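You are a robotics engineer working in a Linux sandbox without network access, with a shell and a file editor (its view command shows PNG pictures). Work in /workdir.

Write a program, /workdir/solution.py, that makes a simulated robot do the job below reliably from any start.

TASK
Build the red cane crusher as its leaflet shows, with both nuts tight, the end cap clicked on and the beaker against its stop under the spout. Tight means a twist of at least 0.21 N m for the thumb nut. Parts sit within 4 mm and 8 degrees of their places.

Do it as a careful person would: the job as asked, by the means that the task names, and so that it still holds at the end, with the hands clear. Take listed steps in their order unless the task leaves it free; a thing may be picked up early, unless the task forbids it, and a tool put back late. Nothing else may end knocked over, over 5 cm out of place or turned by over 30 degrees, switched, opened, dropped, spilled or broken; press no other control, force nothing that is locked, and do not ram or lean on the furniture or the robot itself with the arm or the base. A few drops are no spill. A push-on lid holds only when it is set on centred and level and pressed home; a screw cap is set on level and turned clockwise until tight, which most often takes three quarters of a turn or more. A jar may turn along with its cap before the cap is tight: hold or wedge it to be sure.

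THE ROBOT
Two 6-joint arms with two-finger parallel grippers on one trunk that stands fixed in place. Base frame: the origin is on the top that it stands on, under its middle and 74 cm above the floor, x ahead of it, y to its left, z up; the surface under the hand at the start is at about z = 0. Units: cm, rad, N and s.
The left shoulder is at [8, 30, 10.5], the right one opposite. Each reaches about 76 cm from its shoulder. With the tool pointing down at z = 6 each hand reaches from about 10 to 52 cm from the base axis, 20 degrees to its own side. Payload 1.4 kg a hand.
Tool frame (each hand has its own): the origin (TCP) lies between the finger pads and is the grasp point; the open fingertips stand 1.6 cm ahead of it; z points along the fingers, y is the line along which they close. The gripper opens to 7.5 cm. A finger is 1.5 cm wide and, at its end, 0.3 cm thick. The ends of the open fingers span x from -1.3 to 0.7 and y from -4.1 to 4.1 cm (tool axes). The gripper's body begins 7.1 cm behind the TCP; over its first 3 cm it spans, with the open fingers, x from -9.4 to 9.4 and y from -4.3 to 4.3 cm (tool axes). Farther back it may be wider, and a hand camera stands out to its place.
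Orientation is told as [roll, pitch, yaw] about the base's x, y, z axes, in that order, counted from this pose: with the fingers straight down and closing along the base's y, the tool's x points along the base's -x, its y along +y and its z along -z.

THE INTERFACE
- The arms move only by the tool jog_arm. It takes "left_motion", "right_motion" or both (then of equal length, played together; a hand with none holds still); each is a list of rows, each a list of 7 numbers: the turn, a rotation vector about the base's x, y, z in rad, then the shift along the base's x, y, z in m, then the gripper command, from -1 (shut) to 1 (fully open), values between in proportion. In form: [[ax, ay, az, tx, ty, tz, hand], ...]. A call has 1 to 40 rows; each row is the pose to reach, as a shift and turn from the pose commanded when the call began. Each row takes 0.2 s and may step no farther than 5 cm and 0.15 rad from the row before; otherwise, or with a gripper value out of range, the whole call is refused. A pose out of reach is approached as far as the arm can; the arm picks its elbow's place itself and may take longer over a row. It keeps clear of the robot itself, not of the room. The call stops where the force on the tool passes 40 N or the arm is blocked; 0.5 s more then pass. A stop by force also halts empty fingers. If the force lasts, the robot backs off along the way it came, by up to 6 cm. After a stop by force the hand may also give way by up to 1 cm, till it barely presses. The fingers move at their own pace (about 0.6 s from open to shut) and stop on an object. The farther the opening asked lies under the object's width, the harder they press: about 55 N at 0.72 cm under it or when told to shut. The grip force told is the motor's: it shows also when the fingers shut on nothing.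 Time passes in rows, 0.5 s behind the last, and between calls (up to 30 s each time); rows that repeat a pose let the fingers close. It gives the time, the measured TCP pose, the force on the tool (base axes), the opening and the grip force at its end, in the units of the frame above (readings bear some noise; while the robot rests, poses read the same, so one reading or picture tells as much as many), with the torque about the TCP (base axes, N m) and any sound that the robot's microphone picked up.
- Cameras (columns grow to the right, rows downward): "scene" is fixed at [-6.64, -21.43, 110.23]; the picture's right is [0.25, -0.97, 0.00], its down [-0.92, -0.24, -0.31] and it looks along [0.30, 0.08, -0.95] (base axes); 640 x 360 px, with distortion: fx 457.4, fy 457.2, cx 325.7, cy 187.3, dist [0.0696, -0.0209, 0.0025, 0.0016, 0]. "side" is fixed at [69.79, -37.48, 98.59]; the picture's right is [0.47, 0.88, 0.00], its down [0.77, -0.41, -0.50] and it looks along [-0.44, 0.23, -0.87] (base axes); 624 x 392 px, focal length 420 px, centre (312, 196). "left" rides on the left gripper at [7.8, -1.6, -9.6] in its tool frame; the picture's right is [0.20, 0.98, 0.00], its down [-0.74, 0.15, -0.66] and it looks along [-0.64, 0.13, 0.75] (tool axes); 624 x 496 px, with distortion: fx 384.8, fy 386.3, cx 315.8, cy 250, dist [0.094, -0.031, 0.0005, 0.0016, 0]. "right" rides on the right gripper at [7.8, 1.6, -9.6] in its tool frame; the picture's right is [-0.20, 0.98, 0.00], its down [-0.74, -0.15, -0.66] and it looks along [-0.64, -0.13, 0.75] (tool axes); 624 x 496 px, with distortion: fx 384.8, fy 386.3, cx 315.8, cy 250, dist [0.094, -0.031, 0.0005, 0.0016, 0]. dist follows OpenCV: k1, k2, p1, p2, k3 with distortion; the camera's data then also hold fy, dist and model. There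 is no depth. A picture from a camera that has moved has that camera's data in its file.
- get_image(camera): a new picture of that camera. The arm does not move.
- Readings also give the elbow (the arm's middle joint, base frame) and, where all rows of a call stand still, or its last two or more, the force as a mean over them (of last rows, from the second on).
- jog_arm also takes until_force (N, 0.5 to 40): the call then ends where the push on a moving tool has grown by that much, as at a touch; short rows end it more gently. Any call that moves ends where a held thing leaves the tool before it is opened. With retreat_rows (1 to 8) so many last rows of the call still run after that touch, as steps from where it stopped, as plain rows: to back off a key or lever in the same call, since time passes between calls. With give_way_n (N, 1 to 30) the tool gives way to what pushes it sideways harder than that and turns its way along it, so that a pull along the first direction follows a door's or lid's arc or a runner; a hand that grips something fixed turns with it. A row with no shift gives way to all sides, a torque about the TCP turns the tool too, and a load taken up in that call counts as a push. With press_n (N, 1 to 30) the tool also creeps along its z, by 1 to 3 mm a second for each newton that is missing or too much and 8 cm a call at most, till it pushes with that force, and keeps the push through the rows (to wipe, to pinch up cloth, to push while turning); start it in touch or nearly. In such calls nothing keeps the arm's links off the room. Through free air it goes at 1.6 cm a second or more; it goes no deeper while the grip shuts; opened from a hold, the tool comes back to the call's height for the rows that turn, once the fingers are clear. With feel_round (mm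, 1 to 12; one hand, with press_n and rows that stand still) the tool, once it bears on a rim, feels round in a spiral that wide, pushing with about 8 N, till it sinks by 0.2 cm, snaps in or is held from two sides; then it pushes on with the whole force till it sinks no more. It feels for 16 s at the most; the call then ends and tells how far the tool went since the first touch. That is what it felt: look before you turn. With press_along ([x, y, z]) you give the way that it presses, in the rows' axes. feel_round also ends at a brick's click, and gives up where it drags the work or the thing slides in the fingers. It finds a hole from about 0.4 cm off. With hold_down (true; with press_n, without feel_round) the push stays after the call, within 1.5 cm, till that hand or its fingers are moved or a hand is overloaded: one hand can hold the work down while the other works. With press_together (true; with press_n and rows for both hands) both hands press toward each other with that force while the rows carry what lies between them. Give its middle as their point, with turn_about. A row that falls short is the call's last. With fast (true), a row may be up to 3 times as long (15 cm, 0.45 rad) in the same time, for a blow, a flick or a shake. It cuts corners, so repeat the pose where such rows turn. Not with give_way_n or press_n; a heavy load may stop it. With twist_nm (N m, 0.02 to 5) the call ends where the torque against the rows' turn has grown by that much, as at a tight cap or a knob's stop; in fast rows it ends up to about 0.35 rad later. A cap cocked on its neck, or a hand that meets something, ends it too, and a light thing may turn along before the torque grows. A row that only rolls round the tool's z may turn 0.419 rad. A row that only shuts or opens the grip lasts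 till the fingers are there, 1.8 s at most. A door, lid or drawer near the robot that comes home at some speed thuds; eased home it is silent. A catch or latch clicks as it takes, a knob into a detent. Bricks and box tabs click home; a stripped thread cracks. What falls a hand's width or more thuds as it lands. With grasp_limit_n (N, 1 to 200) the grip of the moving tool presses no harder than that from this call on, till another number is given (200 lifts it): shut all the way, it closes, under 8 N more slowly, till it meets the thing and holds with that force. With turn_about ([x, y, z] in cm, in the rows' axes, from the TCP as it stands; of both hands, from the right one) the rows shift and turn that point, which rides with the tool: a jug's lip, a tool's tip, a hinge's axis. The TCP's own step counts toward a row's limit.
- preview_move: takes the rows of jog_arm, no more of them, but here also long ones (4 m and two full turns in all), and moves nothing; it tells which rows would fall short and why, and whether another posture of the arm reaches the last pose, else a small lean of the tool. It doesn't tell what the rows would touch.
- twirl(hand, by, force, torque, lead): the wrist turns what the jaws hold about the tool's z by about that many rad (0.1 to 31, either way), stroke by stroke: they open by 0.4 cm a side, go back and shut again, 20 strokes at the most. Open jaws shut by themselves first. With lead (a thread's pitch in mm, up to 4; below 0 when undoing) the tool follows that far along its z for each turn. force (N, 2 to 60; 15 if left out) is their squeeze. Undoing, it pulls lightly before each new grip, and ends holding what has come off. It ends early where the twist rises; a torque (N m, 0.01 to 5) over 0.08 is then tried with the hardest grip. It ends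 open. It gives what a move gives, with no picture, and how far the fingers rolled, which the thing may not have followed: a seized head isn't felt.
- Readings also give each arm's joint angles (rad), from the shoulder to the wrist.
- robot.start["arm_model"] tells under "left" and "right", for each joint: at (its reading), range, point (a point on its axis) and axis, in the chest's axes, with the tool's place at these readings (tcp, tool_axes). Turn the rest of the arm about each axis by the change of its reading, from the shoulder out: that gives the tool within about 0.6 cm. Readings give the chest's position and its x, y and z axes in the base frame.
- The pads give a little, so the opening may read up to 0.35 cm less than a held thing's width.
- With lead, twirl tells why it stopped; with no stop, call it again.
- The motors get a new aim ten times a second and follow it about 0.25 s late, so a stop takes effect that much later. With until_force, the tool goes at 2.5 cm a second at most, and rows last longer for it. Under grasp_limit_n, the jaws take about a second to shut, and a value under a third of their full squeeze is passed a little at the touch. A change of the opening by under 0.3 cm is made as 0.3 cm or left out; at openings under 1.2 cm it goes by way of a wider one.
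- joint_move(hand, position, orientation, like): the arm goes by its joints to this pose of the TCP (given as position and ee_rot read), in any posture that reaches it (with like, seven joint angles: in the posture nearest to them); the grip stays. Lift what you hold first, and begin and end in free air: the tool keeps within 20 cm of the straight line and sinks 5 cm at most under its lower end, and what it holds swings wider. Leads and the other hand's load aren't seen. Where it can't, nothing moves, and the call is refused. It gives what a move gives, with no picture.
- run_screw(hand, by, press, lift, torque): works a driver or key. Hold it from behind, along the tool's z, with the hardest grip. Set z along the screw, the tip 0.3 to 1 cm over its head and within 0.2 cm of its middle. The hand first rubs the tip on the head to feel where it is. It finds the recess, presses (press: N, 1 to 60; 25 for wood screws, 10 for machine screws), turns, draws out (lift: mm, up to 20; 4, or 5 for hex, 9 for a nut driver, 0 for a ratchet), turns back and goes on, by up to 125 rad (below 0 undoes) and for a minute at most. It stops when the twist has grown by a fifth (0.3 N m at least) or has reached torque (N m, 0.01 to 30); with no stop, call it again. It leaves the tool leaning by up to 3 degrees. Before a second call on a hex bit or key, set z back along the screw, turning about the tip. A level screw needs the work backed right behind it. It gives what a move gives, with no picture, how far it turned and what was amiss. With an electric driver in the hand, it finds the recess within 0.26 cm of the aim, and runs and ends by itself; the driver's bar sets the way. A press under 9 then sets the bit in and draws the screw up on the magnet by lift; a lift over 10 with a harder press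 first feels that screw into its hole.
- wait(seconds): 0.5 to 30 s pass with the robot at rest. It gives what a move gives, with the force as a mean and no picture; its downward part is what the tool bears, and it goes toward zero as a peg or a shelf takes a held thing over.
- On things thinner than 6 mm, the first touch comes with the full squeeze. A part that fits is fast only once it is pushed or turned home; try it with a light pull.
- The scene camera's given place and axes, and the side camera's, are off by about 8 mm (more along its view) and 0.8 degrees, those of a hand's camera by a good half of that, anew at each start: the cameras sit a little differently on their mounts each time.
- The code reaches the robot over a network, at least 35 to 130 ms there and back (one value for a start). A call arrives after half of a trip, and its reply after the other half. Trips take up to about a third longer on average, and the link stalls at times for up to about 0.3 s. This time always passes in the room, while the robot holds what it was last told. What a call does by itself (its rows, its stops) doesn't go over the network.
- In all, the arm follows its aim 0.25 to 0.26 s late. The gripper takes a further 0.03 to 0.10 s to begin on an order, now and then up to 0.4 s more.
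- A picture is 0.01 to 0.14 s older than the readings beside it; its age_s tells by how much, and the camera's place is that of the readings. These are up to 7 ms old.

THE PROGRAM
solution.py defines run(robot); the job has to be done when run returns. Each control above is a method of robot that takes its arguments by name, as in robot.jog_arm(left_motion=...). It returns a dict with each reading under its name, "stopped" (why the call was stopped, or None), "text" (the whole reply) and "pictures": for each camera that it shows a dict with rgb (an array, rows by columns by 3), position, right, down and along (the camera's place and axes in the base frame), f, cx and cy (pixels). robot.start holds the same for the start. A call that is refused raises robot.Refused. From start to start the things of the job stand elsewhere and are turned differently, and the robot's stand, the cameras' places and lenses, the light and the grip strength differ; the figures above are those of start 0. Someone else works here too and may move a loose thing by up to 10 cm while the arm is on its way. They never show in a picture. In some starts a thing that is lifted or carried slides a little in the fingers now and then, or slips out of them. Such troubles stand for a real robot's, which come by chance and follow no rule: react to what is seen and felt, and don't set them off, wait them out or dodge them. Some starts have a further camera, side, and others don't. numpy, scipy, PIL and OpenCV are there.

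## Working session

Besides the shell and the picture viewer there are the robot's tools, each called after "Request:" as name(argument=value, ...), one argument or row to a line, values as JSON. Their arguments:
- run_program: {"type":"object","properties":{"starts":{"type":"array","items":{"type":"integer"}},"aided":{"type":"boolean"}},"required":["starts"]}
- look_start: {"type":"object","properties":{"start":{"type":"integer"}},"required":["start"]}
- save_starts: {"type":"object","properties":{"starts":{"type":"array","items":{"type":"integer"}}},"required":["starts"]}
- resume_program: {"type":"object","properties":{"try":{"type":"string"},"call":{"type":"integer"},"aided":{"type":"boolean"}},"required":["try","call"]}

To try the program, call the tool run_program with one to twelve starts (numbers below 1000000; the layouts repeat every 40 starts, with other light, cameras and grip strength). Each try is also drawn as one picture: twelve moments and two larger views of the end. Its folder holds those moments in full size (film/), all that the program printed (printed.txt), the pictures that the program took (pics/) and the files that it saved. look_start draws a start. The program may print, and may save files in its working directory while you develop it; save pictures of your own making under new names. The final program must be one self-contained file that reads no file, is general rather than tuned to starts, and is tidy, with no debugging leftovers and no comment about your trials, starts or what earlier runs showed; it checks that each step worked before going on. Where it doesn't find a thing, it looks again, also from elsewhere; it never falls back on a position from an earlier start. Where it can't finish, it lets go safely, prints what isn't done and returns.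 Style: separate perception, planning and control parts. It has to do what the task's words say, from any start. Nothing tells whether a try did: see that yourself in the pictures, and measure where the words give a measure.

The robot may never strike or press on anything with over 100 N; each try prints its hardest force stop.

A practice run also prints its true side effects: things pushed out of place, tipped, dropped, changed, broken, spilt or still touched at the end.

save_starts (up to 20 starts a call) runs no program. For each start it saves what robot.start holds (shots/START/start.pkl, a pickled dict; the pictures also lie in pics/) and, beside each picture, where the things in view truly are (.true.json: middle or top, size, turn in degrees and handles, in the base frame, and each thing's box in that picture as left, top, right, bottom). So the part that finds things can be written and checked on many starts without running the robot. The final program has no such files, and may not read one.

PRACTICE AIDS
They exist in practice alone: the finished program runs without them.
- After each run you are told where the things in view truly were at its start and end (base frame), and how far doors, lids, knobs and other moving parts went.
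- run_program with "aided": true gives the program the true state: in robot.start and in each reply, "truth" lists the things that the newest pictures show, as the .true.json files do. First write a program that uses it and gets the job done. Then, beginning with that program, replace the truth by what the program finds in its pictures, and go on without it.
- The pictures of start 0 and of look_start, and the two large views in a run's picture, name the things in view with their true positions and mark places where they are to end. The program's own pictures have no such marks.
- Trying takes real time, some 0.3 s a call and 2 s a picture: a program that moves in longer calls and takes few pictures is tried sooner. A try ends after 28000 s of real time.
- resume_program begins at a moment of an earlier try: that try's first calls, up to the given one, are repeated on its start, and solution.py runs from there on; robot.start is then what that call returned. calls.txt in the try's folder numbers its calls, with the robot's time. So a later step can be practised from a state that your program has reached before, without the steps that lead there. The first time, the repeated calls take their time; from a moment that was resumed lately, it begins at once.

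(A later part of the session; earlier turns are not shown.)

```bash
cd /workdir; cat src/j_scout.py src/j_hands.py; cat src/c_shape.py
```

```text
def cells(xs, ys, z=2.0):
    """Points over a part of the table, but for the robot's feet."""
    points = Chart(xs, ys, 3.0).points(z).reshape(-1, 3)
    return points[np.min([norm(points[:, :2] - foot) for foot in ((0, 0), (6, 30), (6, -30))], 0) > 6]


class Scout(Hands):
    """Looks round with the hands' cameras till it knows where everything is."""

    def look(self, hand, *wishes, tries=300):
        """Takes pictures for wishes, each told as points, number of views, distances and earlier pictures."""
        space, lens, pictures = self.space(hand), self.drive.lenses[hand], []
        views = [q for points, count, distances, earlier in wishes
                 for q in plan_views(space, lens, points, count, distances, self.rng, self.scene.screens(), earlier, tries)]
        for q in in_short_order(self.drive.joints(hand), views):
            with contextlib.suppress(Trouble):
                self.go(hand, q, FULL_OPENING)
                pictures.append(self.drive.picture(hand))
        return pictures

    def survey(self):
        """Calibrates the arms and finds the base, the fixtures and the parts."""
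        for hand in HANDS:
            across = heading(np.pi / 2 - SIDE[hand] * self.drive.joints(hand)[0])
            self.drive.reach(hand, nudged(self.drive.tool(hand), np.r_[-0.45 * across, -2, 0, 13]), 10.0)
        pictures, scene = [], self.scene
        for turn in range(3):
            try:
                self.sweep(pictures, ("right", "left") if turn % 2 == 0 else ("left", "right"))
                calibration = self.calibrate(pictures)
                break
            except Trouble:
                if turn == 2:
                    raise
        find_fixtures(scene, pictures)
        self.unseen, spots = [], find_plain_parts(scene, pictures, *self.table())
        level = [part for part in scene.parts if part.kind is not GEAR and abs(part.frame.at[2, 2]) > 0.9999]
        calibration.anchor([scene.base] + level, (3, 3, 2.5, 2, 1.6))
        self.examine(spots, pictures)
        if scene.missing():
            self.search(*self.table(), pictures)

    def sweep(self, pictures, order):
        """Adds pictures from high up, by each hand in turn, of the base, the leaflet and that hand's side."""
        self.park(order[1])
        pictures += self.look(order[0], (cells((18, 42), (-25, 36), 8.0), 4, (36, 55), ()))
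        x, y = find_tray(pictures)[:2, 3]
        leaflet = np.array([(50 + z / 2, y + along, z) for along in range(-4, 30, 5) for z in (3, 10, 17, 24)])
        for hand in order:
            count, side = (14, (y - 2, y + 61)) if hand == "left" else (11, (y - 56, y + 12))
            self.park(OTHER[hand])
            pictures += self.look(hand, (cells((x - 7, x + 7), (y - 8, y + 8), 8.0), 4, (24, 48), ()),
                                  (leaflet, 4, (26, 55), ()), (cells((5, 57), side), count, (26, 48), pictures), tries=500)

    def calibrate(self, pictures):
        calibration = Calibration(self.arms, pictures)
        for picture in pictures:
            postures = {picture.hand: self.arms[picture.hand].true_joints(picture.read), OTHER[picture.hand]: PARK}
            picture.place_robot([self.arms[h].balls(q, hand_balls(h, FULL_OPENING)) for h, q in postures.items()])
        base = Part(BASE, Frame(find_base(pictures), None))
        calibration.anchor([base], (20, 10, 5, 3, 3, 3, 3, 3, 3, 2.5, 2.5, 2))
        self.scene.base, self.scene.wood = base, wood_hues(pictures)
        for picture in pictures:
            picture.frame.cov = None
        return calibration

    def beware(self):
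        """Keeps the hands over whatever may stand unseen."""
        self.floor = 15.0 if {LONG_ROLL, SHORT_ROLL} & {*self.scene.missing()} else 8.0

    def close_views(self, spot, pictures, count):
        """Adds to the pictures till so many show a spot from near by; returns those that do."""
        screens, near = self.scene.screens(), self.floor + 8
        points = spot + np.r_[2.5 * heading(np.arange(5) * 2 * np.pi / 5), [Z]]

        def good():
            return [picture for picture in pictures if norm(picture.eye() - spot) < near + 12
                    and picture.shows(points, 15).mean() > 0.8 and unhidden(points, picture.eye(), screens).mean() > 0.6]

        for hand, enough in zip(sorted(HANDS, key=lambda h: -SIDE[h] * spot[1]), (count, 2)):
            if len(good()) < enough:
                if norm(self.drive.balls(OTHER[hand])[0] - spot).min() < 25:
                    self.park(OTHER[hand])
                pictures += self.look(hand, (points, count - len(good()), (near, near + 10), good()), tries=150)
        return good()

    def inspect(self, spot, kinds, pictures, count=3):
        """Finds out from close views which of the kinds lies at a spot."""
        self.beware()
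        views = self.close_views(spot, pictures, count)
        views += [picture for picture in best_views(pictures, spot, 2.0, 3, self.scene.screens()) if picture not in views]
        match = identify(self.scene, views, spot, kinds, True)
        if match.fit < 0.85:
            match = max(match, identify(self.scene, views, spot, kinds, False), key=lambda found: found.evidence)
        log("inspect", spot, len(pictures), len(views), match.part and match.part.kind.name, match.evidence, match.fit)
        return match

    def examine(self, spots, pictures, most=20):
        """Inspects spots at which missing parts may lie; the doubtful ones last and twice."""
        scene, tried, doubtful = self.scene, [], []
        for tint, spot in spots:
            kinds = [kind for kind in kinds_at(scene, tint, spot)
                     if all(norm(spot - at) > 1.6 or kind not in those for at, those in tried)]
            if kinds and len(tried) < most:
                tried.append((spot, kinds))
                match = self.inspect(spot, kinds, pictures)
                if not (accept(scene, match, 0.86, 60) or accept(scene, match, 0.7, 145)) and match.fit > 0.6:
                    doubtful.append(match)
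        for match in sorted(doubtful, key=lambda found: -found.fit):
            if has_room(scene, match.part):
                kinds = [kind for kind in scene.missing() if match.part.kind.tints[0] in kind.tints]
                accept(scene, self.inspect(match.part.middle(), kinds, pictures, 5), 0.68, 60)
        self.floor = 0.0

    def search(self, xs, ys, pictures, on_crusher=False):
        """Looks over a zone afresh for the missing parts."""
        self.beware()
        points = cells(xs, ys)
        for hand in HANDS:
            mine = points[SIDE[hand] * (points[:, 1] - self.scene.base.frame.at[1, 3] / 2) > -4]
            if len(mine) > len(points) / 4:
                self.park(OTHER[hand])
                pictures += self.look(hand, (mine, min(4 + len(mine) // 40, 12), (25, 42), pictures))
        self.examine(find_plain_parts(self.scene, pictures, xs, ys, on_crusher), pictures)

    def table(self):
        """The spans of x and y in which parts may lie."""
        return (3, 60), self.scene.base.frame.at[1, 3] + np.array([-58, 62])
PARK = np.array([-1.1, -0.3, 1.25, 1.4, 1.57, 0.0])
FREE = 2.3


class Hands:
    """Moves the hands among the things on the table, and takes and lets go of parts."""

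    def __init__(self, robot):
        self.drive, self.rng = Driver(robot), np.random.default_rng(0)
        self.arms, self.scene, self.held = self.drive.arms, Scene(), {}
        self.unseen, self.floor = [block((43, 90), (-100, 100), (0, 27.5))], 19.0

    def in_tool(self, hand):
        """The held part's pose in the tool frame."""
        return self.arms[hand].mount() @ self.held[hand].frame.at

    def riding(self, hand, *openings):
        balls = [hand_balls(hand, opening) for opening in openings or [self.drive.opening(hand)]]
        if hand in self.held:
            own = self.held[hand].kind.balls
            balls.append(np.c_[carry(self.in_tool(hand), own[:, :3]), own[:, 3]])
        return np.concatenate(balls)

    def balls(self, hand, q=None):
        return self.arms[hand].balls(self.drive.joints(hand) if q is None else q, self.riding(hand))

    def space(self, hand, *openings, without=()):
        return Space(self.arms[hand], self.riding(hand, *openings), self.scene.solids(without) + self.unseen,
                     self.balls(OTHER[hand]), self.floor)

    def park(self, hand):
        if travel_between(self.drive.joints(hand), PARK) > 0.1:
            self.go(hand, PARK, tidy=False)

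    def make_room(self, hand, postures):
        """Parks the other arm if it stands near any of the postures."""
        near = Space(self.arms[hand], self.riding(hand), [], self.balls(OTHER[hand]), floor=-99)
        alone = Space(self.arms[hand], self.riding(hand), [], floor=-99)
        if np.any(near.clearance(postures, 3.0) < alone.clearance(postures, 3.0) - 0.01):
            self.park(OTHER[hand])

    def go(self, hand, goal, opening=None, tidy=True):
        """Takes an arm to a posture, clear of everything; the fingers change their opening in free air."""
        drive, start = self.drive, self.drive.joints(hand)
        if tidy:
            self.make_room(hand, start + (goal - start) * np.linspace(0.2, 1, 9)[:, None])
        openings = [drive.opening(hand)] + [opening] * (opening is not None)
        space, wide = self.space(hand), self.space(hand, *openings)
        if wide.line_is_free(start, goal, np.clip(wide.clearance([start, goal]).min() - 0.05, 0.8, FREE)):
            drive.follow(hand, [start, goal], opening=opening)
            return
        out = space.way_out(start, 1.0, self.rng)
        out += wide.way_out(out[-1], FREE, self.rng)[1:]
        into = wide.way_out(goal, FREE, self.rng)[::-1]
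        try:
            between = wide.path(out[-1], into[0], self.rng)
        except Trouble:
            if not tidy:
                raise
            self.park(OTHER[hand])
            between = self.space(hand, *openings).path(out[-1], into[0], self.rng)
        drive.follow(hand, out, 7.0)
        drive.follow(hand, between, 14.0 if drive.load[hand] > 0.1 else 20.0, opening)
        drive.follow(hand, into, 7.0)

    def withdraw(self, hand, gap=1.5):
        self.drive.follow(hand, self.space(hand).way_out(self.drive.joints(hand), gap, self.rng), 7.0)

    def approach(self, hand, part, grip, grasp):
        """The opening, and the step back from a grasp, with which the fingers best get round a part."""
        arm, best = self.arms[hand], (-np.inf,)
        up = unit(Z - grasp[:3, 1] * grasp[2, 1])
        backs = [rot_about(grasp[:3, 1], turn) @ unit(share * up - (1 - share) * grasp[:3, 2]) * length
                 for share, turn in ((0, 0), (0.5, 0), (1, 0), (0, 0.5), (0, -0.5)) for length in (5.0, 3.5, 2.5)]
        steps = np.array([0, 0.15, 0.3, 0.5, 0.75, 1])[:, None, None] * backs
        q = arm.joints_for(shifted(grasp, steps)).reshape(-1, 6)
        for more in (2.0, 1.3, 0.7):
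            opening = min(grip.width + more, FULL_OPENING)
            space = Space(arm, hand_balls(hand, opening), self.scene.solids())
            gaps = space.clearance(q, 1.5, SLOPE).reshape(6, -1)
            merits = 3 * np.minimum(gaps.min(0), 0.6) + np.minimum(gaps, 0.9).mean(0) + gaps[-1] + 0.1 * norm(backs)
            merits += 0.1 * more - 0.01 * np.arange(len(backs))
            if merits.max() > best[0]:
                best = merits.max(), gaps[:, merits.argmax()].min(), opening, backs[merits.argmax()]
        if best[1] < -0.15:
            raise Trouble(f"no room for the fingers round the {part.kind.name}")
        return best[2:]

    def close_on(self, hand, part, grip):
        """Shuts the fingers on a part, which from then on rides with the hand's camera."""
        drive, kind = self.drive, part.kind
        drive.fingers(hand, grip.width - (0.3 if kind is BEAKER else 1.0))
        log("closed", kind.name, round(drive.opening(hand) - grip.width, 2), drive.readings[f"{hand}_grip_force"])
        if not -0.45 < drive.opening(hand) - grip.width < 0.2:
            drive.fingers(hand, min(grip.width + 1.0, FULL_OPENING))
            raise Trouble(f"the fingers did not get the {kind.name}")
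        held = inverse(drive.tool(hand)) @ part.frame.world()
        point, axis = carry(held, grip.point), held[:3, 2]
        held = shifted(turn_about(point, rot_onto(axis, unit(axis * [1, 0, 1]))) @ held, -point[1] * Y)
        mount = self.arms[hand].mount()
        turn = np.kron(np.eye(2), mount[:3, :3])
        cov = doubt(np.array([0.7, 2, 0.7]) * DEG, (0.12, 0.05, 0.12))
        cov[:3, :3] += np.outer(axis, axis) * (4 * DEG) ** 2 * (kind.fold > 0)
        part.frame = Frame(inverse(mount) @ held, turn.T @ cov @ turn, Frame(drive.tool(hand) @ mount, None))
        self.scene.parts.remove(part)
        self.held[hand] = part

    def let_go(self, hand, more=0.7):
        """Opens the fingers a little; the part stays where it is."""
        part, at = self.held[hand], self.drive.tool(hand) @ self.in_tool(hand)
        self.drive.relax(hand)
        self.drive.fingers(hand, min(self.drive.opening(hand) + 0.1 + more, FULL_OPENING))
        del self.held[hand]
        part.frame = Frame(at, doubt(3 * DEG, 0.2))
        self.scene.parts.append(part)
        return part


# ======================================================================================================================
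# The kit
# ======================================================================================================================

class Shape:
    """A part as solids: `rough` ones to keep clear of, `fine` ones whose edges are matched with pictures."""

    def __init__(self, fine, rough=None, rings=(), lines=(), pitch=0.16):
        """Further edges may be given: `rings` as (x, y, z, radius, outward z), `lines` as (a, b, outward)."""
        self.fine, self.rough, self.pitch = fine, rough or fine, pitch
        rows = np.concatenate([edge for solid in fine if not solid.smooth for edge in self._edges_of(solid)])
        turn = np.linspace(0, 2 * np.pi, 8, endpoint=False)[:, None] + np.pi / 8
        around = np.cos(turn) * rows[:, None, 6:9] + np.sin(turn) * np.cross(rows[:, 3:6], rows[:, 6:9])[:, None]
        free = ~np.any([solid.holds(rows[:, None, :3] + 0.04 * around) for solid in fine], 0)
        rows[:, 6:9] = unit((around * free[..., None]).sum(1))
        rows = [rows[np.isin(free.sum(1), (1, 2, 3, 5, 6, 7))]]
        for x, y, z, radius, outward in rings:
            rows.append(self._ring((x, y), radius, z))
            rows[-1][:, 6:9] = outward * Z
        self.sides = [(s, inverse(s.at), self._line(*(np.outer((-1, 1), Z) * s.half), X)) for s in fine if s.round]
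        self.creases = np.concatenate(rows + [self._line(*np.array(line, float)) for line in lines])
        points = self.creases[:, :3]
        self.middle = (points.min(0) + points.max(0)) / 2
        self.size = norm(points - self.middle).max()

    def _ring(self, middle, radius, z):
        count = max(14, int(2 * np.pi * radius / self.pitch))
        out = heading(np.arange(count) * 2 * np.pi / count)
        return np.c_[(*middle, z) + radius * out, np.cross(Z, out), out, np.full(count, 2 * np.pi * radius / count)]

    def _line(self, a, b, out):
        count = int(norm(b - a) / self.pitch + 0.013) + 1
        share = (np.arange(count)[:, None] + 0.5) / count
        return np.c_[a + (b - a) * share, np.tile([*unit(b - a), *out, norm(b - a) / count], (count, 1))]

    @staticmethod
    def _placed(rows, t):
        turned = (rows[:, :9].reshape(-1, 3) @ t[:3, :3].T).reshape(-1, 9)
        turned[:, :3] += t[:3, 3]
        return np.hstack([turned, rows[:, 9:]])

    def _edges_of(self, solid):
        circles = list(solid.bores) + [(0, 0, solid.half[0])] * solid.round
        edges = [self._ring((x, y), r, end * solid.half[2]) for x, y, r in circles for end in (-1, 1)]
        if not solid.round:
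            for axis, a, b in itertools.product(range(3), (-1, 1), (-1, 1)):
                ends = [np.roll([end, a, b], axis) * solid.half for end in (-1, 1)]
                edges.append(self._line(*ends, np.roll(Y, axis)))
        return [self._placed(rows, solid.at) for rows in edges]

    def edges(self, eye):
        """Rows (point, tangent, outward direction, length) of the creases and of the outlines seen from `eye`."""
        rows = [self.creases]
        for solid, into, line in self.sides:
            x, y, _ = carry(into, eye)
            swing = np.arccos(min(1.0, solid.half[0] / np.hypot(x, y)))
            for angle in np.arctan2(y, x) + np.array([-swing, swing]):
                side = line.copy()
                side[:, 6:8] = np.cos(angle), np.sin(angle)
                side[:, :2] = side[:, 6:8] * solid.half[0]
                rows.append(self._placed(side, solid.at))
        return np.concatenate(rows)


@dataclass(eq=False)
class Grip:
    """The fingers close across `width` about a point of a part, which then lies about `depth` ahead of the TCP. Where
    `past` is given, the fingertips reach just so far past that point along the part's axis, from its top and from its
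    bottom."""
    point: tuple
    width: float
    depth: float = 1.0
    past: tuple = None
    effort: float = 0.0
    turns: int = 24


@dataclass(eq=False)
class Kind:
    """A kind of part, with its z along its axis. `tints` are the colours that it shows, `rests` the tilts about its x
    in which it lies, and `fold` tells how often it repeats about its axis (0 if it is round). `puts` holds the tilts in
    which it may be let go on the table, each with the tilt that it then takes."""
    name: str
    shape: Shape
    tints: tuple = ()
    rests: tuple = (0,)
    fold: int = 0
    grips: tuple = ()
    puts: tuple = ((0, 0),)
    mass: float = 0.02

    def __post_init__(self):
        rim = np.concatenate([heading(np.arange(16) * np.pi / 8) + end * Z for end in (-1, 1)])
        self.hulls = [carry(s.at, (rim if s.round else lattice(*[(-1, 1)] * 3)) * s.half) for s in self.shape.rough]
        self.corners = np.concatenate(self.hulls)
        self.balls = np.concatenate([_balls_of(solid) for solid in self.shape.rough])
        self.centre = np.average([s.at[:3, 3] for s in self.shape.rough], 0, [s.half.prod() for s in self.shape.rough])

    def resting(self, axes, middle, level):
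        """The pose in which the part, so turned, stands on a level with its middle over a point."""
        origin = np.r_[middle[:2], 0] - axes @ self.shape.middle
        origin[2] = level - (self.corners @ axes[2]).min()
        return pose(origin, axes)


def _balls_of(solid):
    radius = min(solid.half.min(), 1.2)
    counts = np.ceil(2 * (solid.half - radius) / max(radius, 0.6) - 0.01).astype(int) + 1
    points = lattice(*[np.linspace(radius - half, half - radius, n) for half, n in zip(solid.half, counts)])
    if solid.round:
        points[:, :2] *= np.abs(points[:, :2]).max(1, keepdims=True) / np.maximum(norm(points[:, :2], True), 1e-9)
    return np.c_[carry(solid.at, points), np.full(len(points), 1.15 * radius)]


SOCKETS = ((-3.1, 1.55), (3.1, 1.55), (0.0, 4.85))
STUDS = ((-8.2, 3.2), (8.2, 3.2))
BOARD_TOP, BASE_TOP, TRAY_FLOOR, SOCKET_TOP, STUD_TOP = 1.2, 1.6, 8.0, 9.2, 18.6
PLATE_TOP, THREAD = 17.1, 0.75
STOP_MIDDLE = np.array([0.0, -5.62, 0.0])


def _base_shape():
    fine = [block((-11.5, 11.5), (-9, 9), (0, BASE_TOP)), block((-7, 7), (0.45, 5.95), (BASE_TOP, 7)),
            block((-10.5, 10.5), (-1.3, 7.7), (7, TRAY_FLOOR)), block((-1.3, 1.3), (-4, -1.3), (7.7, 7.95)),
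            block((-10.5, 10.5), (7.4, 7.7), (TRAY_FLOOR, 8.7))]
    for side in (-1, 1):
        fine += [block((10.2 * side, 10.5 * side), (-1.3, 7.4), (TRAY_FLOOR, 8.7)),
                 block((1.0 * side, 10.2 * side), (-1.3, -1.0), (TRAY_FLOOR, 8.7)),
                 block((1.1 * side, 1.3 * side), (-4, -1.3), (7.95, 8.2))]
    fine += [tube(0.4, TRAY_FLOOR, STUD_TOP, at=at) for at in STUDS]
    fine += [tube(1.41, TRAY_FLOOR, SOCKET_TOP, 0.92, at) for at in SOCKETS]
    stop = [block((2.63, 2.93), (-1.18, 1.18), (BASE_TOP, 2.35)).moved(pose(STOP_MIDDLE) @ spin(k * np.pi / 4))
            for k in range(5)]
    return Shape(fine, fine + stop, pitch=0.3)


def _roll_shape(top):
    return Shape([tube(0.59, 0, 1.5), tube(2.14, 1.5, 7.4), tube(0.59, 7.4, top)], pitch=0.2)


def _gear_shape():
    tooth = np.array([[1.82, -0.29, 0], [2.2, -0.23, 0], [2.55, -0.09, 0]])
    outline = np.concatenate([carry(spin(k * np.pi / 6), np.r_[tooth, tooth[::-1] * [1, -1, 1]]) for k in range(12)])
    sides = list(zip(outline, np.roll(outline, -1, 0)))
    teeth = [block((1.7, 2.45), (-0.15, 0.15), (0, 1), smooth=True).moved(spin(k * np.pi / 6)) for k in range(12)]
    return Shape([tube(1.2, 1, 2, 0.63), tube(1.82, 0, 1, 0.63, smooth=True)] + teeth,
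                 [tube(1.2, 1, 2), tube(2.55, 0, 1)], rings=[(0, 0, 0, 0.6, -1)],
                 lines=[(a, b, unit(np.cross(b - a, Z))) for a, b in sides] + [(a + Z, b + Z, Z) for a, b in sides])


def _crank_shape():
    end = (8.8, 0)
    arm = [tube(1.3, 0, 2, 0.62), block((1, 8.8), (-0.73, 0.73), (0.4, 1.3)), tube(1, 0, 1.6, at=end)]
    handle = [tube(r, z0, z1, at=end, smooth=True) for r, z0, z1 in ((0.85, 1.6, 2.8), (1.1, 2.8, 5.4), (1, 5.4, 6.25))]
    return Shape(arm + handle, arm + [tube(1.15, 1.6, 6.6, at=end)], rings=[(*end, 6.6, 0.6, 1)], pitch=0.2)


def _plate_shape():
    holes = [(x, y - 3.2, 0.46) for x, y in STUDS] + [(x, y - 3.2, 0.93) for x, y in SOCKETS]
    return Shape([block((-10, 10), (-3, 3), (0, 0.8), holes)], pitch=0.2)


def _stand_shape():
    """A leaflet's stand: the card leans towards +x, over the foot sheet, on two gussets."""
    lean = pose(axes=rot_about(Y, 25.3 * DEG))
    card, sheet = block((0, 0.3), (-21.1, 21.1), (0, 29.6)).moved(lean), block((0, 17.2), (-21.1, 21.1), (0, 0.25))
    tip, top = np.array([16.1, 0, 0.25]), carry(lean, (0.3, 0, 23))
    slope = pose(tip, rot_onto(Z, unit(top - tip)))
    gussets = [block((-deep, 0), (y - 0.15, y + 0.15), (low, high)).moved(slope)
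               for y in (-12.7, 12.7) for deep, low, high in ((13, -1, 9), (8.5, 9, 15), (4, 15, 21.4))]
    return Shape([card, sheet], [card, sheet] + gussets, pitch=0.5,
                 lines=[(top + y * Y, tip + y * Y, unit([1, 0, 0.3])) for y in (-12.7, 12.7)])


BASE = Kind("base", _base_shape())
BUSH = Kind("bush", Shape([tube(0.87, 0, 1.1, 0.63), tube(1.25, 1.1, 1.55, 0.63, smooth=True),
                           tube(1.25, 1.1, 1.7, 0.78)], [tube(0.87, 0, 1.1), tube(1.25, 1.1, 1.7)]),
            ("brass",), (0, 180, 71, 90), 0,
            [Grip((0, 0, 1.4), 2.5, past=(0.68, 0.18)), Grip((0, 0, 0.45), 1.74, past=(0.3, 0.5), effort=0.2)],
            ((0, 0), (71, 71), (103, 71)))
SHORT_ROLL = Kind("short roll", _roll_shape(11.3), ("grey", "black", "busy", "tall"), (0, 90), 0,
                  [Grip((0, 0, 5.0), 4.28, 0.0), Grip((0, 0, 6.4), 4.28, 0.4), Grip((0, 0, 9.3), 1.18, 0.0, effort=0.3)],
                  ((90, 90),), 0.3)
LONG_ROLL = Kind("long roll", _roll_shape(14.4), SHORT_ROLL.tints, (0, 90), 0,
                 SHORT_ROLL.grips + [Grip((0, 0, 12.0), 1.18, 0.4, effort=0.4)], ((90, 90),), 0.3)
SLEEVE = Kind("sleeve", Shape([tube(0.94, 0, 8.3, 0.55)]), ("black", "grey", "tall"), (0, 90), 0,
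              [Grip((0, 0, 6.6), 1.88, 0.4), Grip((0, 0, 4.2), 1.88)], ((0, 0), (90, 90)), 0.03)
PLATE = Kind("top plate", _plate_shape(), ("red",), (0,), 1, [Grip((0, 0, 0.4), 6.0, past=(0.65, 0.65), turns=2)],
             mass=0.17)
NUT = Kind("thumb nut", Shape([tube(0.87, 0, 0.5, 0.5), tube(1.47, 0.5, 1.5, 0.42)]), ("brass",), (0, 90, 55, 180), 0,
           [Grip((0, 0, 1.0), 2.9, past=(0.65, 0.35))], ((0, 0), (20, 0), (90, 90), (103, 90)))
GEAR = Kind("gear", _gear_shape(), ("black", "grey"), (0, 180, 24, 150), 12, [Grip((0, 0, 1.6), 2.4, past=(0.5, 0.3))],
            ((0, 0), (30, 0), (90, 90)), 0.03)
CRANK = Kind("crank", _crank_shape(), ("grey",), (0, 85, -85), 1,
             [Grip((0, 0, 1.3), 2.6, past=(0.9, 0.5)), Grip((8.8, 0, 4.2), 2.2, effort=4.0)],
             ((0, 0), (89, 89), (-89, -89)), 0.06)
CAP = Kind("end cap", Shape([tube(1.2, 0, 1.25)], [tube(1.2, 0, 1.6)], rings=[(0, 0, 0, 0.66, -1)]), ("black",),
           (0, 180, 90), 0, [Grip((0, 0, 0.75), 2.4, past=(0.5, 0.55))], ((0, 0), (20, 0), (90, 90), (103, 90)))
BEAKER = Kind("beaker", Shape([tube(2.52, 0, 0.2, smooth=True), tube(2.52, 0, 4.8, 2.37)], [tube(2.52, 0, 4.8)],
                              pitch=0.25), ("grey",), (0, 25, 90), 0, [Grip((0, 0, 3.4), 5.04, 0.4)],
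              ((0, 0), (20, 0), (90, 90)))
TILE = block((-14, 14), (-14, 14), (0, BOARD_TOP))
BOARDS = {1: Shape([TILE] + [tube(1.6, BOARD_TOP, 2.9, 0.66, (9.05, y)) for y in (-8.5, 0, 8.5)], pitch=0.3),
          -1: Shape([TILE], [TILE] + [block((6.3, 13.7), (y - 0.5, y + 0.5), (1.2, 2.2)) for y in (-5, 5)], pitch=0.3)}
STAND = _stand_shape()


@dataclass(eq=False)
class Seat:
    """A part's place in the base's frame, to which it comes from the direction `out`. On its way it enters or passes
    something at each of the distances in `gates`, and it falls the last `drop` on its own. `shaft` is the seat of the
    roll over whose shaft it goes."""
    kind: Kind
    place: tuple
    gates: tuple
    drop: float = 0.0
    shaft: "Seat" = None
    out: tuple = (0, 0, 1)


ROLL_SEATS = [Seat(kind, (*at, 8.3), (1.5,)) for kind, at in zip((LONG_ROLL, SHORT_ROLL, SHORT_ROLL), SOCKETS[::-1])]


def _on_shaft(kind, roll, z, gates=(), drop=0.0):
    top = roll.place[2] + roll.kind.corners[:, 2].max()
    return Seat(kind, (*roll.place[:2], z), (top - z, *gates), drop, roll)


SEATS = ([Seat(BUSH, (*roll.place[:2], 8.1), (1.1,), 0.45) for roll in ROLL_SEATS] + ROLL_SEATS
         + [Seat(SLEEVE, (*at, TRAY_FLOOR), (STUD_TOP - TRAY_FLOOR,)) for at in STUDS]
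         + [Seat(PLATE, (0, 3.2, 16.3), (6.4, 3.3, 2.3))]
         + [_on_shaft(BUSH, roll, 16.0, (1.1,), 0.45) for roll in ROLL_SEATS]
         + [Seat(NUT, (*at, PLATE_TOP + THREAD), (STUD_TOP - PLATE_TOP - THREAD,)) for at in STUDS]
         + [_on_shaft(GEAR, roll, 17.7, (1.0,) * (roll.kind is SHORT_ROLL)) for roll in ROLL_SEATS]
         + [_on_shaft(CRANK, ROLL_SEATS[0], 19.7), _on_shaft(CAP, ROLL_SEATS[0], 21.7),
            Seat(BEAKER, (0, -5.6, BASE_TOP + 0.1), (1.3,), out=(0, -0.995, 0.1))])
COUNTS = {seat.kind: sum(other.kind is seat.kind for other in SEATS) for seat in SEATS}
```

```bash
cd /workdir; cat dev/lib.py | head -150; cat tmp/m6.py
```

```text
import sys,pickle,glob,time,os
os.environ['OMP_NUM_THREADS']='1'
sys.path.insert(0,'/workdir');sys.path.insert(0,'/workdir/tmp')
from mont import mont
from truth import truth
exec(compile(''.join(open(f).read() for f in sorted(glob.glob('/workdir/src/*.py'))),'/workdir/tmp/all.py','exec'))
open('/workdir/tmp/all.py','w').write(''.join(open(f).read() for f in sorted(glob.glob('/workdir/src/*.py'))))
cv2.setNumThreads(1)
np.set_printoptions(precision=2,suppress=True,linewidth=170)
NOM={h:Arm(h) for h in HANDS}
def rpy(e): return Rotation.from_euler('xyz',e).as_matrix()@TOOL_DOWN
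def old(run):
    out=[]
    for f in sorted(glob.glob(f'/workdir/runs/{run}/p*.pkl')):
        d=pickle.load(open(f,'rb'))
        if d['cam'] in HANDS and d['tag']!='grip':
            L=d['last'];d['q']={h:NOM[h].joints_for(pose(L[h+'_position'],rpy(L[h+'_ee_rot']))) for h in HANDS};d['shot']=d['r']['pictures'][d['cam']];out.append(d)
    return out
def oldpic(d,M,cov=doubt(.12*DEG,.05)):
    h=d['cam'];B=[M[k].balls(M[k].true_joints(d['q'][k]),hand_balls(k,d['last'][k+'_opening'])) for k in HANDS]
    return Picture(d['shot'],h,d['q'][h],Frame(M[h].camera(d['q'][h])[0],cov),B)
def models(): return {h:Arm(h) for h in HANDS}
def showm(M):
    for h in HANDS: v=M[h].values;print('  ',h,'off',v[:6]/DEG,'sag',v[6:12]/DEG,'mount',v[12:15]/DEG,v[15:18],'foot',v[18:21]/DEG,v[21:])
def loadK(s):
    D=old(f'005_start{s}')+(old(f'008_start{s}') if s!=22 else [])
    a,b,cams,sup,*_=pickle.load(open(f'/workdir/tmp/K{s}.pkl','rb'));M=models();M['left'].values=a;M['right'].values=b
    P=[oldpic(d,M) for d in D]
    for p,c,n in zip(P,cams,sup):
        if n>60: p.frame.at=c;p.frame.cov=doubt(.05*DEG,.03)
        p.n=n
    return P,M
def tri(obs):
    A=0;b=0
    for p,px in obs:
        r=unit(p.frame.at[:3,:3]@np.r_[p.slopes([px])[0],1]);m=np.eye(3)-np.outer(r,r);A=A+m;b=b+m@p.eye()
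    x=np.linalg.solve(A,b);return x,max(norm(p.project(x)[0]-px) for p,px in obs)
def draw(o,size=300,pad=1.15,mark=True,r=12):
    pts,px,n,w=o.lay();c=(px.min(0)+px.max(0))/2;half=max(12,(px.max(0)-px.min(0)).max()/2*pad);k=size/2/half
    M=np.array([[-k,0,size/2+k*c[0]],[0,-k,size/2+k*c[1]]]);im=cv2.warpAffine((255*(o.picture.rgb[:,:,::-1]/255.)**0.8).astype(np.uint8),M,(size,size),flags=cv2.INTER_CUBIC)
    if mark:
        for p in px@M[:,:2].T+M[:,2]: cv2.circle(im,tuple(np.round(p*16).astype(int)),r,(255,255,0),-1,cv2.LINE_AA,4)
    return im

def survey(run,M=None):
    """pictures of a dev run, as the program would have them"""
    M=M or models();P=[]
    meta=pickle.load(open(f'/workdir/runs/{run}/meta.pkl','rb'));files=sorted(glob.glob(f'/workdir/runs/{run}/keep/*.png'));files=[f for f in files if not os.path.basename(f).startswith('000')]
    assert len(files)==len(meta),(len(files),len(meta))
    for m,f in zip(meta,files):
        L=m['last'];q={h:NOM[h].joints_for(pose(L[h+'_position'],rpy(L[h+'_ee_rot']))) for h in HANDS}
        d=dict(cam=m['cam'],last=L,q=q,shot=dict(m['lens'],rgb=cv2.imread(f)[:,:,::-1].copy()))
        P.append(oldpic(d,M));P[-1].d=d
    return P,M
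def sheet(P,cols=6,scale=.42,out='/workdir/tmp/a.png'):
    ims=[]
    for k,p in enumerate(P):
        im=np.ascontiguousarray((p if isinstance(p,np.ndarray) else p.rgb)[::-1,::-1,::-1]);cv2.putText(im,str(k),(5,45),0,1.6,(0,255,255),3);ims.append(im)
    mont(ims,cols,out,scale)
def calib(run):
    """survey pictures with their (cached) unanchored calibration"""
    P,M=survey(run);f=f'/workdir/tmp/U{run}.pkl'
    if not os.path.exists(f):
        C=Calibration(M,P);pickle.dump((M['left'].values,M['right'].values,{k:v for k,v in vars(C).items() if k not in('arms','pictures')}),open(f,'wb'));return P,M,C
    M['left'].values,M['right'].values,v=pickle.load(open(f,'rb'));C=Calibration.__new__(Calibration);vars(C).update(v,arms=M,pictures=P);C._place_cameras();return P,M,C
def reball(P,M):
    for p in P: p.place_robot([M[k].balls(M[k].true_joints(p.d['q'][k]),hand_balls(k,p.d['last'][k+'_opening'])) for k in HANDS])
def tbase(s):
    b=[t for t in truth(s%40) if t['name']=='crusher base'][0];return b['centre'][:2],b['yaw']
def anchored(s):
    run=f'012_start{s}';P,M=survey(run)
    M['left'].values,M['right'].values,v,b=pickle.load(open(f'/workdir/tmp/A{run}.pkl','rb'));C=Calibration.__new__(Calibration);vars(C).update(v,arms=M,pictures=P);C._place_cameras();reball(P,M);return P,M,C,b
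def gauge(s,b):
    c,y=tbase(s);return b@inverse(pose((*c,0))@spin(y*DEG))
def crops(P,x,n=3,half=9,size=380):
    x=np.array(x,float);c=[p for p in P if p.shows(x+np.array([[0,0,0],[2,2,0],[-2,-2,0],[2,-2,0],[-2,2,0]]),15).all()];c.sort(key=lambda p:norm(p.eye()-x));out=[]
    for p in c[:n]:
        px,d=p.project(x);k=size/2/(half*p.focal[0]/d)
        out.append(cv2.warpAffine((255*(p.rgb[:,:,::-1]/255.)**0.8).astype(np.uint8),np.array([[-k,0,size/2+k*px[0]],[0,-k,size/2+k*px[1]]]),(size,size),flags=cv2.INTER_CUBIC))
    return out+[np.zeros((size,size,3),np.uint8)]*(n-len(out))
TN={'brass bush':BUSH,'short roll':SHORT_ROLL,'long roll':LONG_ROLL,'spacer sleeve':SLEEVE,'top plate':PLATE,'gear':GEAR,'juice beaker':BEAKER,'thumb nut':NUT,'crank':CRANK,'end cap':CAP}
def unpack_scene(d):
    K={k.name:k for k in COUNTS};S=Scene(Part(BASE,Frame(d['base'],None)),d['wood'] if isinstance(d['wood'],tuple) else tuple(tuple(d['wood'][h]) for h in HANDS))
    S.boards=[(BOARDS[k],Frame(a,None)) for k,a in d['boards']];S.stands=[(STAND,Frame(a,None)) for a in d['stands']];S.clutter=[Solid(*c) for c in d['clutter']]
    S.parts=[Part(K[n],Frame(grounded(S,K[n],a),doubt(3*DEG,.2))) for n,a in d['parts']];return S
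def run_truth(run):
    T={}
    for m in pickle.load(open(f'/workdir/runs/{run}/meta.pkl','rb')):
        for t in m['truth'] or []: T.setdefault((t['name'],tuple(np.round(t['centre']))),t)
    return list(T.values())
def compare(s,S,T):
    G=gauge(s,S.base.frame.at);bad=[];seen=set()
    for t in T:
        k=TN.get(t['name'])
        if k:
            c=carry(G,t['centre']);c=[(norm(p.middle()-c),np.arccos(.999999*p.frame.at[2,2])/DEG,i) for i,p in enumerate(S.parts) if p.kind is k]
            e,tl,i=min(c) if c else (99,0,-1);seen.add(i)
            if e>.8 or abs(tl-t['tilt'])>8: bad.append(f"{t['name']}@{t['centre']}/{t['tilt']:.0f}: {e:.1f},{tl:.0f}")
    return bad,[f'{p.kind.name}@{p.middle().round()}' for i,p in enumerate(S.parts) if i not in seen]
def stage1(run,n=45):
    """far pictures (calibrated), later pictures, scene without parts"""
    f=f'/workdir/tmp/F{run}.pkl';d=pickle.load(open(f'/workdir/runs/{run}/scene.pkl','rb'))
    P,M=survey(run)
    if not os.path.exists(f):
        C=Calibration(M,P[:n]);reball(P[:n],M);S=unpack_scene(d);B=Part(BASE,Frame(find_base(P[:n]),None));C.anchor([B],(20,10,5,3,3,3,3,3,3,2.5,2.5,2))
        G=B.frame.at@inverse(S.base.frame.at);L=[Part(p.kind,Frame(G@p.frame.at,None)) for p in S.parts if p.kind is not GEAR and abs(p.frame.at[2,2])>.9999]
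        C.anchor([B]+L,(3,3,2.5,2,1.6));G=S.base.frame.at@inverse(B.frame.at)
        pickle.dump([G@p.frame.at for p in P[:n]],open(f,'wb'))
    for h in HANDS: M[h].values=d['values'][h]
    for p in P: p.frame.at=M[p.hand].camera(p.read)[0];p.frame.cov=doubt(.2*DEG,.08)
    reball(P,M)
    for p,c in zip(P,pickle.load(open(f,'rb'))): p.frame.at=c;p.frame.cov=None
    S=unpack_scene(d);S.found,S.parts=S.parts,[];return P[:n],P[n:],S,M
exec(open('/workdir/dev/lib.py').read())
ims=[]
for s in map(int,sys.argv[1:]):
    P,Q,S,M=stage1(f'024_start{s}');y=S.base.frame.at[1,3];G=gauge(s,S.base.frame.at)
    T=[carry(G,t['centre']) for t in truth(s) if t['name'] in TN and t['tilt']>45 and TN[t['name']] in(SHORT_ROLL,LONG_ROLL)]
    chart=Chart((3,60),(y-58,y+62),0.4);lv=(2.3,3.2,4.2);t,seen=overview(P,S.wood,chart,lv,S.screens())
    S.parts=[p for p in S.found if abs(p.frame.at[2,2])>.99 or p.kind not in(SHORT_ROLL,LONG_ROLL)]
    sol=[x for x in S.solids()+TRUNK[:-1] if x.at[2,3]+x.half[2]>1.3]
    def ok(p):
        p=np.r_[p,2.3];return min(x.distance(p) for x in sol)>1.2 and all(abs(carry(inverse(f.at),p)[1])>22 or (carry(inverse(f.at),p)[0]<0 if abs(yaw_of(f.at))<1 else carry(inverse(f.at),p)[0]>7) for _,f in S.stands)
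    g=lambda v,b:cv2.GaussianBlur(v,(0,0),b/.4);op=lambda v,r:cv2.morphologyEx(v,cv2.MORPH_OPEN,disc(r/.4))
    th=lambda v:v-.9*op(v,4.5)
    w=ramp(seen,0,.8);R=t['ribbed']*w;Gr=np.maximum(t['grey'],t['black'])*w
    maps=dict(grey=np.max([th(g(v,.9)) for v in Gr[:2]],0),rib=np.max([g(op(g(v,.5),1.2),.7) for v in R[1:]],0),ribth=np.max([th(g(op(g(v,.5),1.2),.7)) for v in R[1:]],0))
    maps['prod']=np.sqrt(np.max([g(v,1.) for v in R[1:]],0)*np.max([g(op(g(v,.5),1.2),.7) for v in Gr],0))
    maps['prodth']=th(maps['prod'])
    for name,v in maps.items():
        print(s,len(T),name,' '.join('%s%.2f'%('ROL' if any(norm(c[:2]-p)<4.5 for c in T) else '',x) for p,x in [(p,x) for p,x in chart.peaks(v,.03,3) if ok(p)][:9]))
```

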